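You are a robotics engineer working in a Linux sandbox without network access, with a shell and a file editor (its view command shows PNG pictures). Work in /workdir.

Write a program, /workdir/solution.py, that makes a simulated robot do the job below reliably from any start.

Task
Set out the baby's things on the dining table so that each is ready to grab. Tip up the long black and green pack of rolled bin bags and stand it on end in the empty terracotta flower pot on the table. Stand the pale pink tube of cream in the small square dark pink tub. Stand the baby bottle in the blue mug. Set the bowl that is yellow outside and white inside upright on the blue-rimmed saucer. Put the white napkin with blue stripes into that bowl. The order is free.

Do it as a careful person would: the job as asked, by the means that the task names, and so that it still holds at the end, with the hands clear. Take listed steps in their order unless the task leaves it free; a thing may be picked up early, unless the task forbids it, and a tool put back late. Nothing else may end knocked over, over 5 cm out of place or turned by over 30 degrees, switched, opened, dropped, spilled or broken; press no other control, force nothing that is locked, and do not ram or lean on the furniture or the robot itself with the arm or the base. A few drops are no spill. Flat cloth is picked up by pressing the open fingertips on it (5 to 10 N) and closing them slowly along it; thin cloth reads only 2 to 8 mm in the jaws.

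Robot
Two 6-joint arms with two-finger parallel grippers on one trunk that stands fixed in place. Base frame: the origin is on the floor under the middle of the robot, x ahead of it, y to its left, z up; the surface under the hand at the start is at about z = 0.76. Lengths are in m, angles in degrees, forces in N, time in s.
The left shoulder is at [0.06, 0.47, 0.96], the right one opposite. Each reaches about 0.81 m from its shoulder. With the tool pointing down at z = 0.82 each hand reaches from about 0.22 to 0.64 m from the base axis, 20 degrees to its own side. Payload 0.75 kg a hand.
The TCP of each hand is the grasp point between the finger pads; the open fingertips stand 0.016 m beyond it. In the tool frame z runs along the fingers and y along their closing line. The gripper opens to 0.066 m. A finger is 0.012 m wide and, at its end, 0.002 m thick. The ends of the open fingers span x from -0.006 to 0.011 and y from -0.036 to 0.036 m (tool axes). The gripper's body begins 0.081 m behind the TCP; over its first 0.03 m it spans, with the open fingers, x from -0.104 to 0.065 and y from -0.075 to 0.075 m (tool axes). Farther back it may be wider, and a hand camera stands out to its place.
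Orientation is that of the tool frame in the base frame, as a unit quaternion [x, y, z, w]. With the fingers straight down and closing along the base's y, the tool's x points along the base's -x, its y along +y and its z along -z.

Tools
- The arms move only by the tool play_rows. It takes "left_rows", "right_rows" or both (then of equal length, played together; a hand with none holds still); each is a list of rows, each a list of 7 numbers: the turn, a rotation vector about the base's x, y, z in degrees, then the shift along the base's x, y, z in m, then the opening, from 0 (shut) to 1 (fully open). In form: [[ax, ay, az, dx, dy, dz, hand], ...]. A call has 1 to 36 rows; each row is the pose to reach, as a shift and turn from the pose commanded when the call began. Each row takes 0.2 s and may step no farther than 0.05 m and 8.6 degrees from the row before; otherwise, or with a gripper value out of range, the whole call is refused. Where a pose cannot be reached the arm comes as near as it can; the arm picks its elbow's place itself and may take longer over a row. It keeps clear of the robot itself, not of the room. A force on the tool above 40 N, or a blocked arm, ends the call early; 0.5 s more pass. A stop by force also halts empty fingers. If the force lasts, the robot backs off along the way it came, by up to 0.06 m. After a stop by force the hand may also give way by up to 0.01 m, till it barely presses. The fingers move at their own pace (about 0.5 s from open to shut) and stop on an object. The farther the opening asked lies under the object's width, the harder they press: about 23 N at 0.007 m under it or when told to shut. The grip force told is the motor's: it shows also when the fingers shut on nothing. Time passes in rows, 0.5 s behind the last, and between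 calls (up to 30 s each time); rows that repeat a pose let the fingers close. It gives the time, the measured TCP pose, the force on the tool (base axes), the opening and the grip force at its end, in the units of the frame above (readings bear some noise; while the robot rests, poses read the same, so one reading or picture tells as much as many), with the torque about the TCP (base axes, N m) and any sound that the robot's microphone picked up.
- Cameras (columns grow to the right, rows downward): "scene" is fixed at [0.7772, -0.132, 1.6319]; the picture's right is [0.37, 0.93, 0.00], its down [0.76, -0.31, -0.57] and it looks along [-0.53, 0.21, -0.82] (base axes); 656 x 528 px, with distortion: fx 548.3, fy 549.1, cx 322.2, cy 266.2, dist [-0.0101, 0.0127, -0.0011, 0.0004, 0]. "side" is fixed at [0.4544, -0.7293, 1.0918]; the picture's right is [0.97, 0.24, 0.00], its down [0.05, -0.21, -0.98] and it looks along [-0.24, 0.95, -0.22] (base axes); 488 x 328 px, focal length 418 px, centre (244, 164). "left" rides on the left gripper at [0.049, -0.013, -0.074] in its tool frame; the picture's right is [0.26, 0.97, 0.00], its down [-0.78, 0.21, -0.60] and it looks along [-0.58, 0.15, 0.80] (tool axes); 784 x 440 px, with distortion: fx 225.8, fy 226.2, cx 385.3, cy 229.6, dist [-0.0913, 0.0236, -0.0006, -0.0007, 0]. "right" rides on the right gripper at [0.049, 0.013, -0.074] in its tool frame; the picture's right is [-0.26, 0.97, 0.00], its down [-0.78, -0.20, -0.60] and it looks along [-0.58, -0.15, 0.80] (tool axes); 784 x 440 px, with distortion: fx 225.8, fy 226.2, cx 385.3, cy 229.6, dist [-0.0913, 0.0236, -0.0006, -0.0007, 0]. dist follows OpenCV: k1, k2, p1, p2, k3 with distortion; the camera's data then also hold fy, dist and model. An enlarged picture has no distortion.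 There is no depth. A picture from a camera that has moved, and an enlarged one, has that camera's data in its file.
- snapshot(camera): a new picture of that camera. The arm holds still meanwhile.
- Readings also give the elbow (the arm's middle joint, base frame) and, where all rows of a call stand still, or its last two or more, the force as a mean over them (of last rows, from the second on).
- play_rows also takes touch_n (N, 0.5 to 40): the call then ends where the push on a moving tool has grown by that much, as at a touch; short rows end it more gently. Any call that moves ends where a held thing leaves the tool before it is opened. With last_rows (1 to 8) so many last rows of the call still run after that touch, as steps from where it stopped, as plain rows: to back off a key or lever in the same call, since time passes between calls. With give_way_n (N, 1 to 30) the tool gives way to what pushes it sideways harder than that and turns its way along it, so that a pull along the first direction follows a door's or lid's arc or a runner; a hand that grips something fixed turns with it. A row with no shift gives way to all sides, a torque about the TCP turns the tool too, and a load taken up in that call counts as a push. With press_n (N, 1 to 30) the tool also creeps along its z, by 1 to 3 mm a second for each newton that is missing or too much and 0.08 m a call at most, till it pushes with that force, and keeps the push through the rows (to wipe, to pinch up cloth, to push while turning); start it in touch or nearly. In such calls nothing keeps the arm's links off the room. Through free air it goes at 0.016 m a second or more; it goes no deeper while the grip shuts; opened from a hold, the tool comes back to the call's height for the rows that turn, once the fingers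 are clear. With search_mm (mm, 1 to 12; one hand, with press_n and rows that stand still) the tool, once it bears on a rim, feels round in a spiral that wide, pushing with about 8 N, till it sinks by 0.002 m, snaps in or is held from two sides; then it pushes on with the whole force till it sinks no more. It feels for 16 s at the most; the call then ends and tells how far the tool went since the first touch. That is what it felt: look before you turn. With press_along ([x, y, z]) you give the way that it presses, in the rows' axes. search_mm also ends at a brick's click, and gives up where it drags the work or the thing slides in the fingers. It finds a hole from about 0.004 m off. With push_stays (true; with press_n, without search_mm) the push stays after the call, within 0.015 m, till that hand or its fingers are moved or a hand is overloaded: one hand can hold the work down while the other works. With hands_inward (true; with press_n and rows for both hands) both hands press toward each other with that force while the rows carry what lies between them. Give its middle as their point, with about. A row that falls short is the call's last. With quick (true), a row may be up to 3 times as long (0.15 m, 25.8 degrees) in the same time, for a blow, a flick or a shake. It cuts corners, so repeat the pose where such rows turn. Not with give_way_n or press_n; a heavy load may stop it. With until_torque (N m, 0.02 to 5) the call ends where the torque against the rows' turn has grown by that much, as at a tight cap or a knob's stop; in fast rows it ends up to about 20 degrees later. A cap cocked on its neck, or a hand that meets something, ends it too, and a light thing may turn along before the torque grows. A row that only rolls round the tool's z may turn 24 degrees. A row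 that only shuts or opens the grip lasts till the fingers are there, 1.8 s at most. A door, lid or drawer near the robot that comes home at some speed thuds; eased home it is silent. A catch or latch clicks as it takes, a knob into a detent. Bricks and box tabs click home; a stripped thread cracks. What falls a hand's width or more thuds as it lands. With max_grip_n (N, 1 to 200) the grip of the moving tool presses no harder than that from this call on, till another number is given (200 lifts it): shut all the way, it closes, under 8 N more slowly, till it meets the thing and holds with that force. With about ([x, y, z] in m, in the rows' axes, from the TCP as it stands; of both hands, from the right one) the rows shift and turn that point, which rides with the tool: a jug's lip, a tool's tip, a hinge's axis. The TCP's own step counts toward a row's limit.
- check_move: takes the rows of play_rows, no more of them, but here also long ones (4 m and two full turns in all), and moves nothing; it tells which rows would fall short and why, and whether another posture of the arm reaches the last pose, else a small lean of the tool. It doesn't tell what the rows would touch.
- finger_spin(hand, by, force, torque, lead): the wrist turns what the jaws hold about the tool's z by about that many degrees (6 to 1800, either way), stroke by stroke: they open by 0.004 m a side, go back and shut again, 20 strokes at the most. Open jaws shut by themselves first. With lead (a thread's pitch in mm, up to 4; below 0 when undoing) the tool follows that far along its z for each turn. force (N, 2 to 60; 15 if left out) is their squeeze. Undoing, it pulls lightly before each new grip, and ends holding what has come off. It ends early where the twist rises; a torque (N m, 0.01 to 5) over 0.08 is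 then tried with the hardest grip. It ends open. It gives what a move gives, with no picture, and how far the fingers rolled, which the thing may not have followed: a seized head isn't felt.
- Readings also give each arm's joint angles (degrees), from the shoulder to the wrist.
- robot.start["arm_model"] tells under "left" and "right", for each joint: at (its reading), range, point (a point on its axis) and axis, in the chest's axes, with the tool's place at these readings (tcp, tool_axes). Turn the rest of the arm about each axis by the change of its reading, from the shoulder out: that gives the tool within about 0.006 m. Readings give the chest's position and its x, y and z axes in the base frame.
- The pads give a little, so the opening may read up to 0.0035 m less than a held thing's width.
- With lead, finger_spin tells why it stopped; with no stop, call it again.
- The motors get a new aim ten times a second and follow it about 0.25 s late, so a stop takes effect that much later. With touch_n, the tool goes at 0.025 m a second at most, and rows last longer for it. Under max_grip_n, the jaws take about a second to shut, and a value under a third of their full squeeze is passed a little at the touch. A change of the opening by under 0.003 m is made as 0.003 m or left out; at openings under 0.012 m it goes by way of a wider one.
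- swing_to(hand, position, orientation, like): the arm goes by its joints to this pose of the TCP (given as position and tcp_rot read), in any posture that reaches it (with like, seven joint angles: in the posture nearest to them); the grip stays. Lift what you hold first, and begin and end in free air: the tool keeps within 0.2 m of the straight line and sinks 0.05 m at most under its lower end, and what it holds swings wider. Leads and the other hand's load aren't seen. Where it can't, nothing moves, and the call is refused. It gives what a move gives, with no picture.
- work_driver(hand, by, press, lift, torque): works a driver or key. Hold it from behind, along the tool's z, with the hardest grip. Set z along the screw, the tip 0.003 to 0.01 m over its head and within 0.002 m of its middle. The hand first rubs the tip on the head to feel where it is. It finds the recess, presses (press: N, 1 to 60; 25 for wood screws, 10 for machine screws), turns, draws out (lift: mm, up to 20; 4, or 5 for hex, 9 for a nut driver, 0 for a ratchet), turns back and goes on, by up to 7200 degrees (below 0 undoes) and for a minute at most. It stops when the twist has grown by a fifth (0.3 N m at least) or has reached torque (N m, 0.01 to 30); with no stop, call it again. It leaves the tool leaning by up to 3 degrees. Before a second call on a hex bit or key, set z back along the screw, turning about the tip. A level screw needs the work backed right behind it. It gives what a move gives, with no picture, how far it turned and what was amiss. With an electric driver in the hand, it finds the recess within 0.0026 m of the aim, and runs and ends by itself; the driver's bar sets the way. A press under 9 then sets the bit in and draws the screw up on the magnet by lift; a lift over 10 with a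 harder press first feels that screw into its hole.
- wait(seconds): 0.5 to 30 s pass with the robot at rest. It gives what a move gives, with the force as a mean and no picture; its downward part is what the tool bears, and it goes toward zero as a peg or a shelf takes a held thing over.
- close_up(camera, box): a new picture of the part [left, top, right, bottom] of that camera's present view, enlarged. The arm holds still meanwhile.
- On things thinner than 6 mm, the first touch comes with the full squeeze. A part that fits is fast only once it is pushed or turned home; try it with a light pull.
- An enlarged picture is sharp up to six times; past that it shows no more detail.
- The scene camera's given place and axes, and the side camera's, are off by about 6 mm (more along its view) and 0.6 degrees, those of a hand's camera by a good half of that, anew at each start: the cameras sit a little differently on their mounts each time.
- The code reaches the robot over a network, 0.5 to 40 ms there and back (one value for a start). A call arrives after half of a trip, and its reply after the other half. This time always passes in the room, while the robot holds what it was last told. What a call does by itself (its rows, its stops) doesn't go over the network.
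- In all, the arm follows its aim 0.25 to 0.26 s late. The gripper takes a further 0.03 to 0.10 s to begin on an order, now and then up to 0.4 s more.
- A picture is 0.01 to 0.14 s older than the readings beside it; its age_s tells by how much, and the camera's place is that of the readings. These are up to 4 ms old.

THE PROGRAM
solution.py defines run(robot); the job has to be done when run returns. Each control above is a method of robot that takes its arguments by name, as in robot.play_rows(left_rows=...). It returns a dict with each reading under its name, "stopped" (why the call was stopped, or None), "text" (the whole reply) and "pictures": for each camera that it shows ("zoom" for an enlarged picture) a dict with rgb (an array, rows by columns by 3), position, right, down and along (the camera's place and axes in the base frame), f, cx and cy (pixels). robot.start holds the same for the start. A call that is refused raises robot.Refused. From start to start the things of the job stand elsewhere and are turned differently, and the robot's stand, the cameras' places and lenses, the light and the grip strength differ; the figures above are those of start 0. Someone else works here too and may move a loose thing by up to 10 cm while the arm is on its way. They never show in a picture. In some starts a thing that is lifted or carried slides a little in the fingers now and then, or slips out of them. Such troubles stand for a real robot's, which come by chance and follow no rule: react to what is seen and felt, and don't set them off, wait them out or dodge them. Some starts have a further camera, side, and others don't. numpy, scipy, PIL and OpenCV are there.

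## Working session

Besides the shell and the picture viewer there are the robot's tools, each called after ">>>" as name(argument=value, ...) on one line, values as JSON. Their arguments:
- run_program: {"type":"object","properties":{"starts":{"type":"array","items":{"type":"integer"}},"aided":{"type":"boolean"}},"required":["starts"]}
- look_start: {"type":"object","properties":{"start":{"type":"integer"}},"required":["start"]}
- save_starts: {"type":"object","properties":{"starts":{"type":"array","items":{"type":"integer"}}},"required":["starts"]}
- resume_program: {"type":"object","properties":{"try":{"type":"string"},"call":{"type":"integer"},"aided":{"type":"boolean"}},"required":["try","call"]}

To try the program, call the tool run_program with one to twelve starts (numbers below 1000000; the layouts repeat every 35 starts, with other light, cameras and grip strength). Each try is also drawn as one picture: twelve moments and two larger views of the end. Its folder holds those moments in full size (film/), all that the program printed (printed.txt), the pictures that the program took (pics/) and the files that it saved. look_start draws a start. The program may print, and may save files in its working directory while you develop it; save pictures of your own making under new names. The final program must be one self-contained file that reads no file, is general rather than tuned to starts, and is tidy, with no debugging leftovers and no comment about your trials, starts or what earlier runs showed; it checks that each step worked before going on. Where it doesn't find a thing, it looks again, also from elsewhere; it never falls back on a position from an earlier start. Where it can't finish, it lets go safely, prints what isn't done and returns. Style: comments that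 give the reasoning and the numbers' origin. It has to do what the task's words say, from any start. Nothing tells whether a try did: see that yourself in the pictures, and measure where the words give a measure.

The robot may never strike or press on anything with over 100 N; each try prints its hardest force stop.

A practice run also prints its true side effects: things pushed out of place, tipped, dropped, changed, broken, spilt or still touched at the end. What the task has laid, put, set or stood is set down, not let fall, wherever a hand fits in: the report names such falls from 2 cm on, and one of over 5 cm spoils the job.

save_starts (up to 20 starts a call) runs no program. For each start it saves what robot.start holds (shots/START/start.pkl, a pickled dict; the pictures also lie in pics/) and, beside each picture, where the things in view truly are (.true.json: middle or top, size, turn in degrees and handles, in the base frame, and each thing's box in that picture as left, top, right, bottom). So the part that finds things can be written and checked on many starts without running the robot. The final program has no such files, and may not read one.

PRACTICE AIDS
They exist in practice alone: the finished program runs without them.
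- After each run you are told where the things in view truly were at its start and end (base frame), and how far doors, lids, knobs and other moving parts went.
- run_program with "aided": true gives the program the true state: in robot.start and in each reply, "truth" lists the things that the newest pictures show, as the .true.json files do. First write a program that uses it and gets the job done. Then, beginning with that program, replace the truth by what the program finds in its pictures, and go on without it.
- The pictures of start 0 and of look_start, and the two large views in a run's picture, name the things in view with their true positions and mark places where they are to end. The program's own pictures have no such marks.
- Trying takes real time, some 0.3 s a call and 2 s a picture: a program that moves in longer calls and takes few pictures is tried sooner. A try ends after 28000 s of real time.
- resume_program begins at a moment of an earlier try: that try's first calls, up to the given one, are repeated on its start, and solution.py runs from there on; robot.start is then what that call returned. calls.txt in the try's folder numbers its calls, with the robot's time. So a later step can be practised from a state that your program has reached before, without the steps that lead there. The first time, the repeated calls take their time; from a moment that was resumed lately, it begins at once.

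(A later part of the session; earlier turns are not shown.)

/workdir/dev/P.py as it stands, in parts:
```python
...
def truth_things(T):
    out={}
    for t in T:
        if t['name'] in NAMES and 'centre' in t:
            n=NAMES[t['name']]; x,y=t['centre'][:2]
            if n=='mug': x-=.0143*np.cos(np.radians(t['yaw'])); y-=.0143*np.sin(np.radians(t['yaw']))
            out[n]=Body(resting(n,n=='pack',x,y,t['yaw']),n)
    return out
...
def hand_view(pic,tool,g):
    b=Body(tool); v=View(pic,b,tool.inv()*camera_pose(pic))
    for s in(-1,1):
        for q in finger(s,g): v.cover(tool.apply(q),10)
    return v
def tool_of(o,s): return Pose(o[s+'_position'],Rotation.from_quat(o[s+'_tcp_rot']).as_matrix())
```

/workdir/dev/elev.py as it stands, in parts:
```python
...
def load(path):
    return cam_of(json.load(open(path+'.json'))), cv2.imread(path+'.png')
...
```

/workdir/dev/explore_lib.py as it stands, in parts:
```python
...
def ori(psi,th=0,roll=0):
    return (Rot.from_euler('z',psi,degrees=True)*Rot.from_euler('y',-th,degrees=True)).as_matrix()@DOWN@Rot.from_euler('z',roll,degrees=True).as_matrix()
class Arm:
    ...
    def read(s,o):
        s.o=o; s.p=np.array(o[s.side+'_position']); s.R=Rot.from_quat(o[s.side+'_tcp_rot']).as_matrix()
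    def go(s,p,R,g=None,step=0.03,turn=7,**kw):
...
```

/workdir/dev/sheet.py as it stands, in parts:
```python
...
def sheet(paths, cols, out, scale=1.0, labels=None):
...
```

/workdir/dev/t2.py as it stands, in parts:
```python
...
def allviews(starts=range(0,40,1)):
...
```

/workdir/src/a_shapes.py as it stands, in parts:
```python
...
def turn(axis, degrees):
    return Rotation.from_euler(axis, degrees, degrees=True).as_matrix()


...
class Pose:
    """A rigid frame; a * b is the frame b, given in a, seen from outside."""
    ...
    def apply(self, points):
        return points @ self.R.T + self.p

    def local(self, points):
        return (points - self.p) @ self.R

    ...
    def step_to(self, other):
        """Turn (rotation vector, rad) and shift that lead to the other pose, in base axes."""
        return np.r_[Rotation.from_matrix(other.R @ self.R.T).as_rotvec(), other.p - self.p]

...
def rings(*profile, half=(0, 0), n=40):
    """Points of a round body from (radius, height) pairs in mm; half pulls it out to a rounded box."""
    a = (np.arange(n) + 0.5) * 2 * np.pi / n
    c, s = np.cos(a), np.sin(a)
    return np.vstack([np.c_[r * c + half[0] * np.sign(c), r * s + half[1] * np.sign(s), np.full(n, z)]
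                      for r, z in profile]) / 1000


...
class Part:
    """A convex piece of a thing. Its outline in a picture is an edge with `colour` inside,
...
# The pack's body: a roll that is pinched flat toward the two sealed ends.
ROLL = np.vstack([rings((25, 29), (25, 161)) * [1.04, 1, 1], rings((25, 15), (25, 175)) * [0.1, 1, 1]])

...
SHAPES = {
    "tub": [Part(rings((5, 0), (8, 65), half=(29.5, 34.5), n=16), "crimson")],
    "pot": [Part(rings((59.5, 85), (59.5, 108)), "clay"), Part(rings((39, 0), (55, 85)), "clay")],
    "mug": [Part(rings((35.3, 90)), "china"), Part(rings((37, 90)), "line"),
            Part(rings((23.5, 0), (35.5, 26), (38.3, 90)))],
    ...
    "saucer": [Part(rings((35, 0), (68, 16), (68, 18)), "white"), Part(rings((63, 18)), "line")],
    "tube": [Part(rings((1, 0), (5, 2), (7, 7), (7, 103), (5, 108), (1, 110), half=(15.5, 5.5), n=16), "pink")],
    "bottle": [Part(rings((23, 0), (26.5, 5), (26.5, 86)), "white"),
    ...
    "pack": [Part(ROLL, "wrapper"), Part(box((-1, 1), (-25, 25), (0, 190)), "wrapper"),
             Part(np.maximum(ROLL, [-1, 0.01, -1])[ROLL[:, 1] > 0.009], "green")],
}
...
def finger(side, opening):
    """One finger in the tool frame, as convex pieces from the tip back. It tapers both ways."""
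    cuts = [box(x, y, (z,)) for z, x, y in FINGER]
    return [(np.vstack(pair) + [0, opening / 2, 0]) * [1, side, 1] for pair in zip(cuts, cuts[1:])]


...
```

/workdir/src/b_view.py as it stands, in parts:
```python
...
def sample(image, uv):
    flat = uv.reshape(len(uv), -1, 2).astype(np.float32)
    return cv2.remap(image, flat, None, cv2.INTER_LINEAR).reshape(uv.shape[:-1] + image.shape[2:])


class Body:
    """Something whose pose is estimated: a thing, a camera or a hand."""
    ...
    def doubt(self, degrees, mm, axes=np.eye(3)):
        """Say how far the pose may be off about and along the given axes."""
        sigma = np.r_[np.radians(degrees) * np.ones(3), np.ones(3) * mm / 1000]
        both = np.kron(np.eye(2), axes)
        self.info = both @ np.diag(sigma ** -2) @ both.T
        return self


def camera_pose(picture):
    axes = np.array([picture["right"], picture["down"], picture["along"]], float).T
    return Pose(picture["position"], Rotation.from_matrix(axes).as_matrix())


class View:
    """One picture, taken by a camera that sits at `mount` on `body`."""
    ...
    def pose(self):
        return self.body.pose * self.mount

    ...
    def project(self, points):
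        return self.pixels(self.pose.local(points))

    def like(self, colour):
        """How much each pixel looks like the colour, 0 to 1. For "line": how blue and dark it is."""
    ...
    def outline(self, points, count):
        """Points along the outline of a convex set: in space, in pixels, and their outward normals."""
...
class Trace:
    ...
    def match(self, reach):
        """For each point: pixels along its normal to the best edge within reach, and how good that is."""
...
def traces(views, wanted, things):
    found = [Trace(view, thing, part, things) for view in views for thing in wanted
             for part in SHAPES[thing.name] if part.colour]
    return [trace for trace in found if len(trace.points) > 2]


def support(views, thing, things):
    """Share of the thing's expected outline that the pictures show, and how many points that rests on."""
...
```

```bash
cd /workdir; python3 - <<'E'
s=open('src/a_shapes.py').read()
s=s.replace('Part(rings((35.3, 90)), "china"), Part(rings((37, 90)), "line")','Part(rings((36, 90)), "china"), Part(rings((37.6, 90)), "line")')
s=s.replace('rings((1, 0), (5, 2), (7, 7), (7, 103), (5, 108), (1, 110), half','rings((1, 0), (4, 2), (6.6, 7), (6.6, 103), (4, 108), (1, 110), half')
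s=s.replace('rings((39, 0), (55, 85))','rings((39.3, 0), (56, 85))').replace('rings((5, 0), (8, 65)','rings((5, 0), (7.5, 65)')
s=s.replace('rings((25, 29), (25, 161)) * [1.04, 1, 1], rings((25, 15), (25, 175))','rings((24.5, 29), (24.5, 161)) * [1.03, 1, 1], rings((24.5, 14), (24.5, 176))').replace('np.maximum(ROLL, [-1, 0.01, -1])[ROLL[:, 1] > 0.009]','np.maximum(ROLL, [-1, 0.011, -1])[ROLL[:, 1] > 0.009]')
open('src/a_shapes.py','w').write(s)
E
cat > dev/t4.py <<'E'
import sys; sys.path.insert(0,'dev')
from P import *; from sheet import sheet; import kin
np.set_printoptions(linewidth=200,formatter={'float':lambda v:'%5.1f'%v})
for st in (0,17):
    D=pickle.load(open(f'runs/004_start{st}/log.pkl','rb'))
    T=truth_things(D['truth']); things=list(T.values())
    for e in D['log']:
        if e['cam'] not in('left','right'): continue
        tool=Pose(e['p'],e['R']); v=hand_view(e['pic'],tool,.066); v.body.doubt(3,8); aim(v,things)
        c=fit([v],things,things,[v.body],(10,6,4,3,3))[v.body]
        s=tool.step_to(v.body.pose); sg=1 if e['side']=='left' else -1
        q=kin.ik(tool.p,tool.R,sg); q2=kin.ik(v.body.pose.p,v.body.pose.R,sg)
        H=turn('z',np.degrees(q[0]))
        print(st,'%-12s'%e['tag'],'rot',np.degrees(s[:3]@H),'sh',s[3:]@H*1000,'tool',np.degrees(s[:3]@tool.R),'dq',np.degrees(q2-q),'sd %.1f %.1f'%(np.degrees(np.sqrt(np.trace(c[:3,:3]))),1000*np.sqrt(np.trace(c[3:,3:]))))
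E
python3 dev/t4.py
```

```text
0 bottle_hi    rot [ -0.3  -1.7  -0.4] sh [  6.4  -0.3  -8.1] tool [ -0.5  -1.7   0.4] dq [  0.1   0.3   1.2  -0.3  -3.2   0.5] sd 0.2 0.8
0 bottle       rot [ -0.2  -1.7   0.0] sh [  7.1  -0.0  -7.5] tool [ -0.5  -1.6  -0.0] dq [  0.1   0.6   0.7  -0.2  -3.0   0.1] sd 0.2 0.7
0 bottle2      rot [ -0.8  -1.6   0.1] sh [  2.9  -1.9  -7.9] tool [ -1.5  -0.9  -0.1] dq [  0.1  -0.1   1.7  -0.8  -3.2   0.3] sd 0.3 0.8
0 mug          rot [ -0.5  -1.7  -0.3] sh [  5.5   1.4  -8.0] tool [  0.1  -1.8   0.3] dq [  0.4  -0.1   1.7  -0.5  -3.3   0.7] sd 0.2 0.7
0 tub          rot [ -0.6  -1.6  -0.3] sh [  6.8   1.3  -7.4] tool [ -0.3  -1.7   0.3] dq [  0.4  -0.0   1.5  -0.7  -3.0   0.5] sd 0.1 0.5
0 tube         rot [ -0.4  -1.2  -0.2] sh [  6.5   5.8  -8.1] tool [  1.0  -0.8   0.2] dq [  0.8   0.7   0.3  -0.4  -2.3   1.1] sd 0.2 0.5
0 bottle_again rot [ -0.3  -1.6  -0.1] sh [  6.8   0.5  -8.2] tool [ -0.4  -1.6   0.1] dq [  0.2   0.7   0.7  -0.3  -3.0   0.4] sd 0.2 0.6
0 napkin_hi    rot [ -2.4  -2.4  -0.5] sh [ -1.3  -3.0   0.7] tool [  2.7  -2.1   0.6] dq [  0.9  -1.8   2.1  -2.5  -2.7   1.9] sd 0.6 3.8
0 napkin       rot [  0.0   0.0   0.0] sh [  0.0   0.0   0.0] tool [  0.0   0.0   0.0] dq [  0.0   0.0   0.0   0.0   0.0   0.0] sd 5.2 13.9
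0 saucer       rot [ -1.8  -2.6   0.0] sh [  0.3  -8.6   3.5] tool [  1.3  -2.9   0.0] dq [ -0.6  -2.0   1.1  -1.9  -1.7   0.2] sd 0.4 1.4
0 pack_hi      rot [ -1.8  -2.8  -0.3] sh [  2.2 -11.3   5.1] tool [  0.1  -3.3   0.4] dq [ -0.9  -1.6   0.8  -1.8  -2.1  -0.1] sd 0.2 1.3
0 pack         rot [ -1.0  -3.0   0.8] sh [  2.8  -6.3   6.8] tool [ -1.2  -3.0  -0.3] dq [ -0.8  -1.7   1.1  -1.6  -2.6  -0.0] sd 0.3 0.9
0 pot          rot [ -2.1  -2.8  -0.8] sh [  0.2  -9.1   3.9] tool [  2.0  -2.8   0.8] dq [ -0.2  -2.0   2.1  -2.1  -3.0   0.7] sd 0.4 1.4
0 bowl_hi      rot [ -0.3  -2.6   0.2] sh [ -2.5  -9.4   8.8] tool [  0.1  -2.6  -0.3] dq [ -1.1  -2.3   2.7   0.3  -3.0  -1.4] sd 0.5 2.0
0 bowl         rot [ -1.0  -4.4   0.5] sh [ -1.5  -5.9   3.4] tool [  0.5  -4.4  -0.7] dq [ -0.5  -2.4   4.8  -1.2  -6.8  -0.1] sd 0.6 1.7
0 pot_again    rot [ -2.1  -3.3  -0.9] sh [ -0.6  -8.9   2.5] tool [  2.0  -3.3   1.0] dq [ -0.2  -2.5   3.2  -2.1  -4.0   1.0] sd 0.4 1.2
17 bottle_hi    rot [ -3.0  -0.9   0.9] sh [  1.6  -2.6  -0.9] tool [  2.4  -2.0  -0.8] dq [  1.3  -0.2   0.5  -3.0  -1.1   0.9] sd 0.3 1.1
17 bottle       rot [ -2.8  -0.8   1.6] sh [  0.3  -2.1   1.2] tool [  2.2  -1.8  -1.7] dq [  1.3  -0.5   0.4  -2.9  -0.6   0.6] sd 0.2 0.9
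17 bottle2      rot [ -2.9  -0.8   2.0] sh [  1.7   0.1  -1.2] tool [ -0.4  -3.0  -2.0] dq [  1.8  -0.1   0.4  -3.1  -1.0   0.9] sd 0.4 1.1
17 mug          rot [ -2.8  -0.6  -0.4] sh [ -2.5   0.6  -1.4] tool [  2.7  -1.0   0.4] dq [  1.1  -1.5   2.9  -2.8  -2.0   1.3] sd 0.7 2.2
17 tub          rot [ -3.4  -0.5   1.0] sh [  1.3   2.0   0.1] tool [  2.7  -2.2  -1.0] dq [  1.6  -0.1   0.2  -3.4  -0.6   0.9] sd 0.2 0.7
17 tube         rot [ -3.2  -0.8   1.0] sh [  2.4  -1.1  -1.4] tool [  3.2   1.1  -0.9] dq [  1.4   0.0   0.2  -3.3  -1.0   1.1] sd 0.2 0.7
17 bottle_again rot [ -2.8  -0.9   2.4] sh [  1.6  -1.8  -1.1] tool [  2.3  -1.9  -2.3] dq [  1.4  -0.2   0.5  -3.0  -1.1   0.1] sd 0.2 0.8
17 napkin_hi    rot [ -1.1   1.5  -1.3] sh [ -4.8  -0.6   0.9] tool [  0.7   1.7   1.3] dq [  0.5   0.1  -0.2  -1.1   1.6   1.9] sd 0.9 5.3
17 napkin       rot [  0.0   0.0   0.0] sh [  0.0   0.0   0.0] tool [  0.0   0.0   0.0] dq [  0.0   0.0   0.0   0.0   0.0   0.0] sd 5.2 13.9
17 saucer       rot [ -1.6   0.8  -0.3] sh [ -4.1   4.1  -4.4] tool [  1.6   0.8   0.3] dq [  2.0   0.2   0.8  -1.7  -0.0   3.0] sd 0.5 1.5
17 pack_hi      rot [ -1.5   0.5  -0.7] sh [ -7.6   4.7  -3.3] tool [  1.6  -0.2   0.7] dq [  1.5  -0.9   1.8  -1.5  -0.3   2.5] sd 0.4 1.6
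17 pack         rot [ -0.8   0.2  -0.8] sh [ -3.4   3.7  -4.7] tool [  1.0  -0.3   0.5] dq [  1.2   0.1   1.0  -1.9  -0.3   3.1] sd 0.4 1.2
17 pot          rot [ -1.3   1.3  -1.6] sh [ -4.8   1.7  -1.2] tool [  1.2   1.4   1.6] dq [  0.8  -0.0   0.3  -1.3   1.1   2.3] sd 0.3 1.2
17 bowl_hi      rot [  0.3   0.3  -0.5] sh [ -7.9  -0.6  -6.8] tool [ -0.0   0.3   0.6] dq [ -0.1  -1.3   3.4   0.1  -1.8   0.4] sd 0.9 3.1
17 bowl         rot [ -0.3  -0.2   3.8] sh [ -4.1  -1.0  -5.4] tool [ -1.3  -0.2  -3.6] dq [ -0.7  -0.4   1.9   2.4  -1.5  -5.9] sd 2.7 3.6
17 pot_again    rot [ -1.1   1.2  -1.4] sh [ -2.4   3.3  -2.6] tool [  1.0   1.3   1.4] dq [  0.8   0.5  -0.2  -1.0   1.0   2.2] sd 0.3 1.1
```

```bash
cd /workdir; cat > dev/t5.py <<'E'
import sys; sys.path.insert(0,'dev')
from P import *; from sheet import sheet
ims=[]
for i in (0,3,5,9,12,20):
    d=pickle.load(open(f'shots/{i}/start.pkl','rb'))
    for cam in('left','right'):
        tool=tool_of(d,cam); v=hand_view(d['pictures'][cam],tool,.066)
        k=2; im=cv2.resize((255*(d['pictures'][cam]['rgb'][...,::-1]/255)**.6).astype(np.uint8),None,fx=k,fy=k,interpolation=cv2.INTER_CUBIC)
        for s in(-1,1):
            _,uv,_=v.outline(tool.apply(finger(s,d[cam+'_gripper_width'])[0]),100)
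            for u in uv: cv2.circle(im,tuple((((u+.5)*k-.5)*16).astype(int).tolist()),16,(0,255,0),-1,cv2.LINE_AA,4)
        ims.append(im[270:590,480:1120])
sheet(ims,3,'view/e.jpg')
E
python3 dev/t5.py
```

```text
(no output)
```

View /workdir/view/e.jpg

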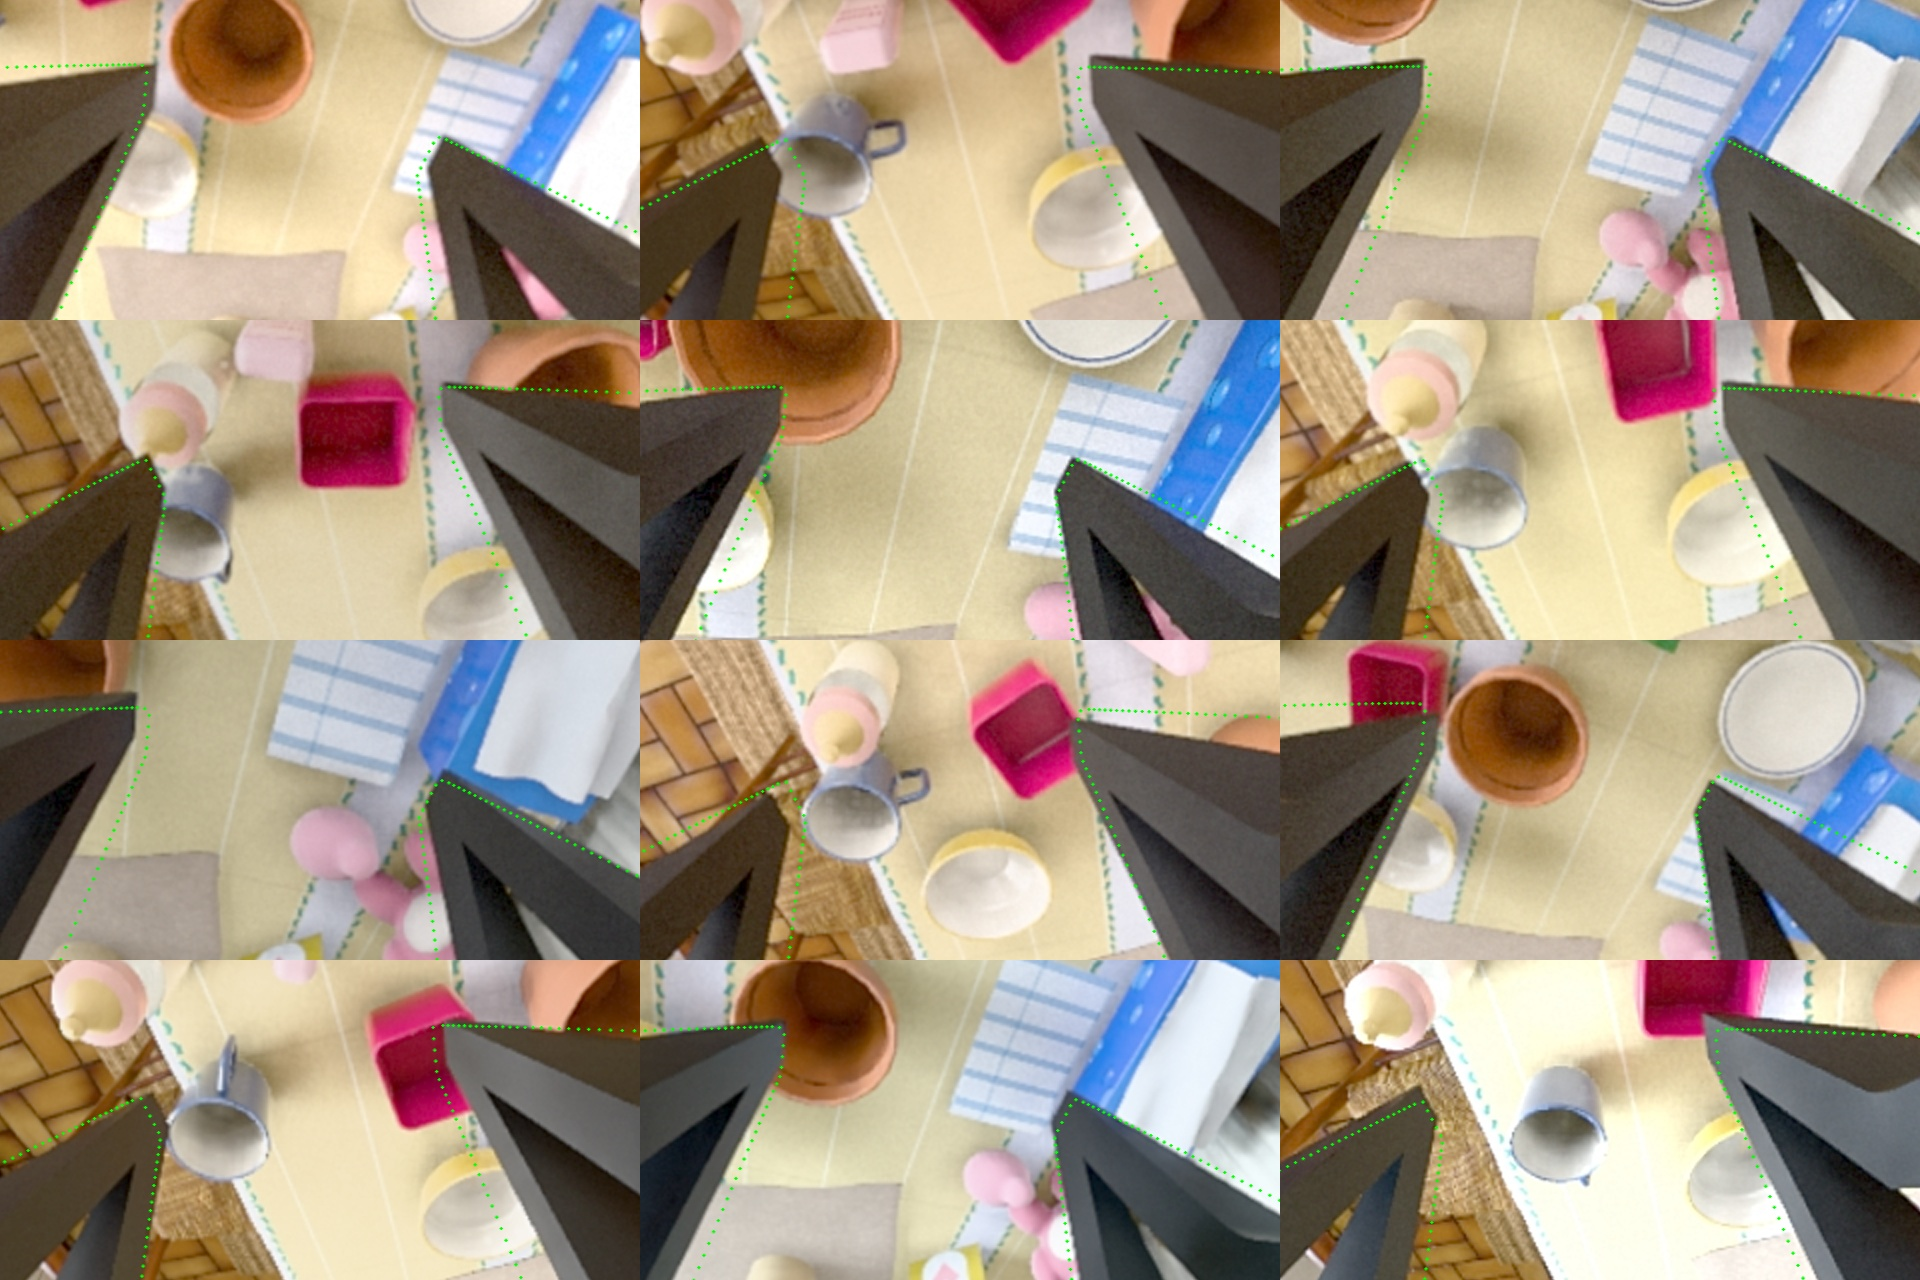

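```bash
cd /workdir; cat > dev/t6.py <<'E'
import sys; sys.path.insert(0,'dev')
from P import *; import P
np.set_printoptions(precision=2,suppress=True,linewidth=200)
COLOURS['black']=[((-9,0.25),(-0.3,0.2),(-9,-0.75))]
th=np.array([-4,7,0,2,-16,16,2,19.])  # tip x0 x1 y0 y1 ; back (z=-20)
def shapes(th,g):
    out=[]
    for s in(-1,1):
        tip=np.vstack([box(th[:2],th[2:4],(16,)),box(th[4:6],th[6:8],(-20,))]); back=np.vstack([box(th[4:6]+[-1,1],th[6:8]+[-1,1],(-19,)),box((-27,29),(2,28),(-46,))])
        out+=[Part((tip+[0,g/2,0])*[1,s,1],'black'),Part((back+[0,g/2,0])*[1,s,1])]
    return out
V=[]
for i in range(0,40):
    d=pickle.load(open(f'shots/{i}/start.pkl','rb'))
    for cam in('left','right'):
        tool=tool_of(d,cam); v=View(d['pictures'][cam],Body(camera_pose(d['pictures'][cam]))); v.like('black'); del v.rgb, v.tone
        V.append((v,tool,cam))
for it in range(4):
    SHAPES['fingers']=shapes(th,.0659); H=np.eye(8)/9; g=np.zeros(8); S=[]; sup=[]
    for v,tool,cam in V:
        f=Body(tool,'fingers').doubt(.35,3.5); fit([v],[f],[f],[f],(12,8,4,3)); s=tool.step_to(f.pose); S.append(np.r_[np.degrees(s[:3]@tool.R),s[3:]@tool.R*1000]); sup.append(support([v],f,[f])[0])
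        A=[];B=[];r=[];w=[]
        for t in traces([v],[f],[f]):
            off,fits=t.match(4); L=f.pose.local(t.points)*1000; sg=np.sign(L[:,1]); y=abs(L[:,1])-32.95
            k=(16-L[:,2])/36; c=th[:4]*(1-k[:,None])+th[4:]*k[:,None]
            a=(L[:,0]-c[:,0])/(c[:,1]-c[:,0]); b=(y-c[:,2])/(c[:,3]-c[:,2])
            sl=np.stack([((v.project(t.points+1e-4*e)-t.uv)*t.normal).sum(1) for e in tool.R.T],1)/0.1
            q=np.c_[sl[:,0]*(1-a),sl[:,0]*a,sl[:,1]*sg*(1-b),sl[:,1]*sg*b]
            A.append(np.c_[q*(1-k[:,None]),q*k[:,None]]); B.append(np.c_[np.cross(L,sl)*np.pi/180,sl]); r.append(off); w.append(fits/(1+(off/2)**2)**2*.3)
        A,B,r,w=map(np.concatenate,(A,B,r,w)); Pm=np.diag(1/np.r_[[.35]*3,[3.5]*3]**2)
        Hb=np.linalg.inv(B.T@(w[:,None]*B)+Pm); C=A.T@(w[:,None]*B)
        H+=A.T@(w[:,None]*A)-C@Hb@C.T; g+=A.T@(w*r)-C@Hb@(B.T@(w*r)-Pm@S[-1])
    S=np.array(S); print(th,'mean',S.mean(0),'sd',S.std(0),'sup',np.percentile(sup,[0,10,50]))
    th=th+np.linalg.solve(H,g)
print(th)
E
python3 dev/t6.py
cat > dev/t7.py <<'E'
import sys; sys.path.insert(0,'dev')
from P import *; from sheet import sheet; from t2 import allviews
ims=[]
for i,cam,v,things in allviews([0,10,5]):
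    if (i,cam) not in[(0,'side'),(10,'scene'),(0,'left'),(5,'scene'),(10,'side'),(5,'right')]: continue
    im=(255*(np.clip(v.rgb[...,::-1],0,255)/255)**.5).astype(np.uint8); im=np.ascontiguousarray(im)
    dy=-50 if i==5 else 0
    def dots(X,col):
        for u in v.project(np.array(X)): cv2.circle(im,tuple((u*16).round().astype(int).tolist()),14,col,-1,cv2.LINE_AA,4)
    for x,z,col in [(.18,.86,(0,255,0)),(.18,.81,(0,0,255))]: dots([[x,y,z] for y in np.arange(-.58,.59,.02)],col)
    dots(box((260,490),(485+dy,605+dy),(760,828)),(0,0,255))
    ims.append(im[:440,:656])
sheet(ims,3,'view/e.jpg')
E
python3 dev/t7.py; grep -h -o '"name": "tissue box"[^}]*' shots/*/pics/*.true.json | head -1
```

```text
[ -4.   7.   0.   2. -16.  16.   2.  19.] mean [ 0.03  0.01 -0.    1.47 -0.07 -2.65] sd [0.07 0.04 0.08 2.73 2.1  3.54] sup [0.28 0.35 0.53]
[ -2.79   7.8    0.31   3.27 -16.39  15.07   4.07  22.26] mean [ 0.02  0.03 -0.    0.47 -0.52 -1.39] sd [0.05 0.04 0.09 2.63 1.85 3.51] sup [0.12 0.36 0.58]
[ -1.49   8.37   0.09   3.17 -16.03  15.01   4.41  21.69] mean [ 0.03  0.01 -0.02  0.1  -0.66 -1.38] sd [0.07 0.03 0.1  2.67 1.86 4.06] sup [0.13 0.35 0.61]
[ -1.21   8.52   0.1    2.83 -15.58  15.22   4.34  20.39] mean [ 0.03 -0.   -0.03  0.03 -0.69 -1.18] sd [0.07 0.02 0.11 2.63 1.84 3.94] sup [0.14 0.38 0.61]
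[ -1.22   8.59   0.17   2.56 -15.31  15.5    4.27  19.26]
"name": "tissue box", "centre": [0.375, 0.545, 0.794], "size": [0.125, 0.22, 0.068], "yaw": -90.0, "tilt": 0, "foot_top_z": [0.76, 0.828], "box": [457, 54, 614, 208]
```

View /workdir/view/e.jpg

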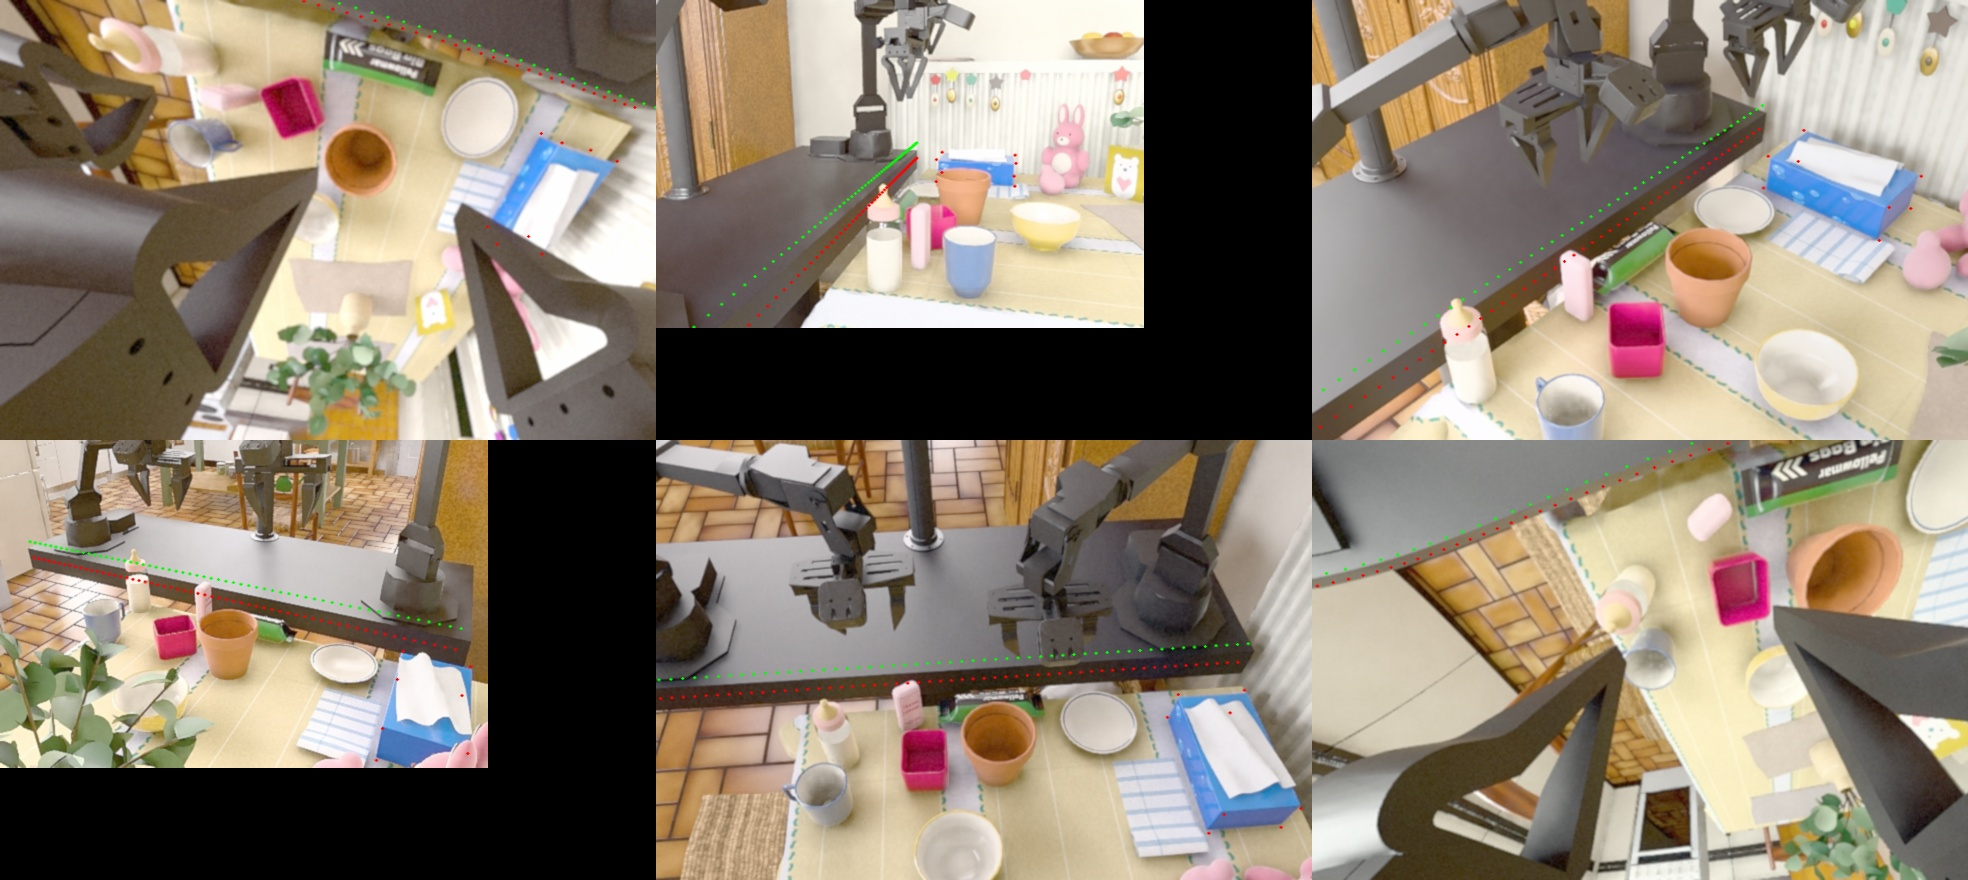

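```bash
cd /workdir; cat > dev/t8.py <<'E'
import sys; sys.path.insert(0,'dev')
from P import *; from t2 import allviews
xs=np.arange(.16,.21,.001); zs=np.arange(.77,.87,.001)
def acc(v,ys):
    X=np.stack(np.meshgrid(xs,zs,ys,indexing='ij'),-1)[...,[0,2,1]]
    g=np.log(v.rgb.mean(2)+5).astype(np.float32); G=np.hypot(cv2.Sobel(g,-1,1,0),cv2.Sobel(g,-1,0,1))/8
    uv=v.project(X).reshape(-1,len(ys),2); return np.median(sample(np.minimum(G,.2)*v.free,uv),1).reshape(len(xs),len(zs))
A={'fix':0,'hand':0}
for i,cam,v,things in allviews(range(0,30)):
    k='fix' if cam in('scene','side') else 'hand'
    A[k]=A[k]+acc(v,np.arange(-.1,.35,.02))
for st in (0,9,17):
    D=pickle.load(open(f'runs/004_start{st}/log.pkl','rb')); things=list(truth_things(D['truth']).values())
    for e in D['log']:
        if e['tag'] in('pack','pack_hi','tube'):
            v=hand_view(e['pic'],Pose(e['p'],e['R']),.066); v.body.doubt(3,8); aim(v,things); fit([v],things,things,[v.body],(10,6,4,3,3))
            a=acc(v,np.arange(.03,.16,.01)); print(st,e['tag'],v.pose.p.round(3),'x at z=.835',xs[a[:,65].argmax()].round(3),a[:,65].max().round(2))
for k,a in A.items():
    m=(a==cv2.dilate(a,np.ones((15,15))))&(a>a.max()*.4); print(k,[(xs[i].round(3),zs[j].round(3),a[i,j].round(2)) for i,j in zip(*np.nonzero(m))])
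E
python3 dev/t8.py
sed -e '/print(s.side/d' dev/explore_lib.py > solution.py; cat >> solution.py <<'E'
def run(robot):
    L=Arm(robot,'left'); R=Arm(robot,'right')
    R.go([0.3,-0.35,1.1],ori(0))
    L.go([0.25,0.2,1.0],ori(-90))
    for x in (0.22,0.229,0.24,0.25,0.26,0.28):
        for phi in (0,20):
            Rt=Rot.from_euler('y',phi,degrees=True).as_matrix()@ori(-90)
            w=Rot.from_matrix(Rt@L.cR.T).as_rotvec(degrees=True)
            rows=[[*w,*(np.array([x,0.2,z])-L.cp),1] for z in (0.9,0.85,0.82,0.79)]
            o=robot.check_move(left_rows=[[float(v) for v in r] for r in rows]); print(x,phi,o['text'][:230])
E
```

```text
0 tube [ 0.31 -0.11  1.03] x at z=.835 0.16 0.0
0 pack_hi [0.21 0.23 1.08] x at z=.835 0.198 0.15
0 pack [0.21 0.25 0.98] x at z=.835 0.178 0.19
9 tube [ 0.35 -0.04  1.05] x at z=.835 0.16 0.0
9 pack_hi [0.27 0.24 1.07] x at z=.835 0.16 0.0
9 pack [0.27 0.25 0.98] x at z=.835 0.161 0.0
17 tube [ 0.27 -0.15  1.04] x at z=.835 0.2 0.14
17 pack_hi [0.22 0.19 1.07] x at z=.835 0.209 0.19
17 pack [0.22 0.21 0.98] x at z=.835 0.209 0.2
fix [(np.float64(0.176), np.float64(0.77), np.float32(10.69)), (np.float64(0.177), np.float64(0.834), np.float32(10.9)), (np.float64(0.206), np.float64(0.77), np.float32(5.64)), (np.float64(0.209), np.float64(0.789), np.float32(6.94))]
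hand [(np.float64(0.177), np.float64(0.77), np.float32(0.57)), (np.float64(0.18), np.float64(0.792), np.float32(0.48)), (np.float64(0.182), np.float64(0.808), np.float32(0.51)), (np.float64(0.187), np.float64(0.845), np.float32(0.39)), (np.float64(0.202), np.float64(0.842), np.float32(0.48)), (np.float64(0.203), np.float64(0.791), np.float32(0.67)), (np.float64(0.203), np.float64(0.853), np.float32(0.45)), (np.float64(0.204), np.float64(0.866), np.float32(0.45)), (np.float64(0.209), np.float64(0.77), np.float32(0.91))]
```

>>> run_program(starts=[0])

```text
start 0: the program ran to its end; ended at 6 s after 14 calls; force stops 0; side effects: none; picture: runs/006_start0/film.png
truly, at the start (base frame, m): roll of bin bags middle [0.229, 0.16, 0.786], turned -90.0 degrees; flower pot top [0.37, 0.16, 0.767], turned -90.0 degrees; hand cream tube middle [0.323, -0.073, 0.815], turned -96.0 degrees; pink caddy top [0.323, 0.027, 0.764], turned 118.0 degrees; baby bottle middle [0.28, -0.149, 0.842], turned 12.0 degrees; tea mug top [0.41, -0.138, 0.765], turned 89.0 degrees; breakfast bowl middle [0.536, 0.071, 0.793], turned -9.0 degrees; saucer middle [0.27, 0.35, 0.769], turned -90.0 degrees; napkin middle [0.431, 0.421, 0.762], its own corners [[0.347, 0.47, 0.76], [0.347, 0.47, 0.761], [0.346, 0.469, 0.761], [0.347, 0.47, 0.761]], 28% lying open; sponge caddy middle [0.323, 0.027, 0.792], turned 118.0 degrees; tea mug middle [0.41, -0.124, 0.805], turned 89.0 degrees; flower pot middle [0.37, 0.16, 0.814], turned -90.0 degrees
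truly, at the end (base frame, m): roll of bin bags middle [0.229, 0.16, 0.786], turned -90.0 degrees; flower pot top [0.37, 0.16, 0.767], turned -90.0 degrees; hand cream tube middle [0.323, -0.073, 0.815], turned -96.0 degrees; pink caddy top [0.323, 0.027, 0.764], turned 118.0 degrees; baby bottle middle [0.28, -0.149, 0.842], turned 12.0 degrees; tea mug top [0.41, -0.138, 0.765], turned 89.0 degrees; breakfast bowl middle [0.536, 0.071, 0.793], turned -9.0 degrees; saucer middle [0.27, 0.35, 0.769], turned -90.0 degrees; napkin middle [0.431, 0.421, 0.762], its own corners [[0.347, 0.47, 0.76], [0.347, 0.47, 0.761], [0.346, 0.469, 0.761], [0.347, 0.47, 0.761]], 28% lying open; flower pot middle [0.37, 0.16, 0.814], turned -90.0 degrees; sponge caddy middle [0.323, 0.027, 0.792], turned 118.0 degrees; tea mug middle [0.41, -0.124, 0.805], turned 89.0 degrees; tissue middle [0.375, 0.545, 0.837], its own corners [[0.286, 0.588, 0.828], [0.296, 0.481, 0.837], [0.465, 0.503, 0.828], [0.455, 0.608, 0.836]], 84% lying open; tissue box middle [0.375, 0.545, 0.794], turned -90.0 degrees
0.22 0 left hand would fall short: row 3, 4 (row 3: the arm would meet the robot's body; short by 0.011 m and 0.0 degrees; no clear posture reaches the last pose from here; it does with the tool turned by [0.0, 30.0, 0.0] degrees about t
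0.22 20 every row is in reach
0.229 0 left hand would fall short: row 4 (row 4: the arm would meet the robot's body; short by 0.021 m and 0.0 degrees; no clear posture reaches the last pose from here; it does with the tool turned by [0.0, 15.0, 0.0] degrees about the 
0.229 20 every row is in reach
0.24 0 every row is in reach
0.24 20 every row is in reach
0.25 0 every row is in reach
0.25 20 every row is in reach
0.26 0 every row is in reach
0.26 20 every row is in reach
0.28 0 every row is in reach
0.28 20 every row is in reach
```

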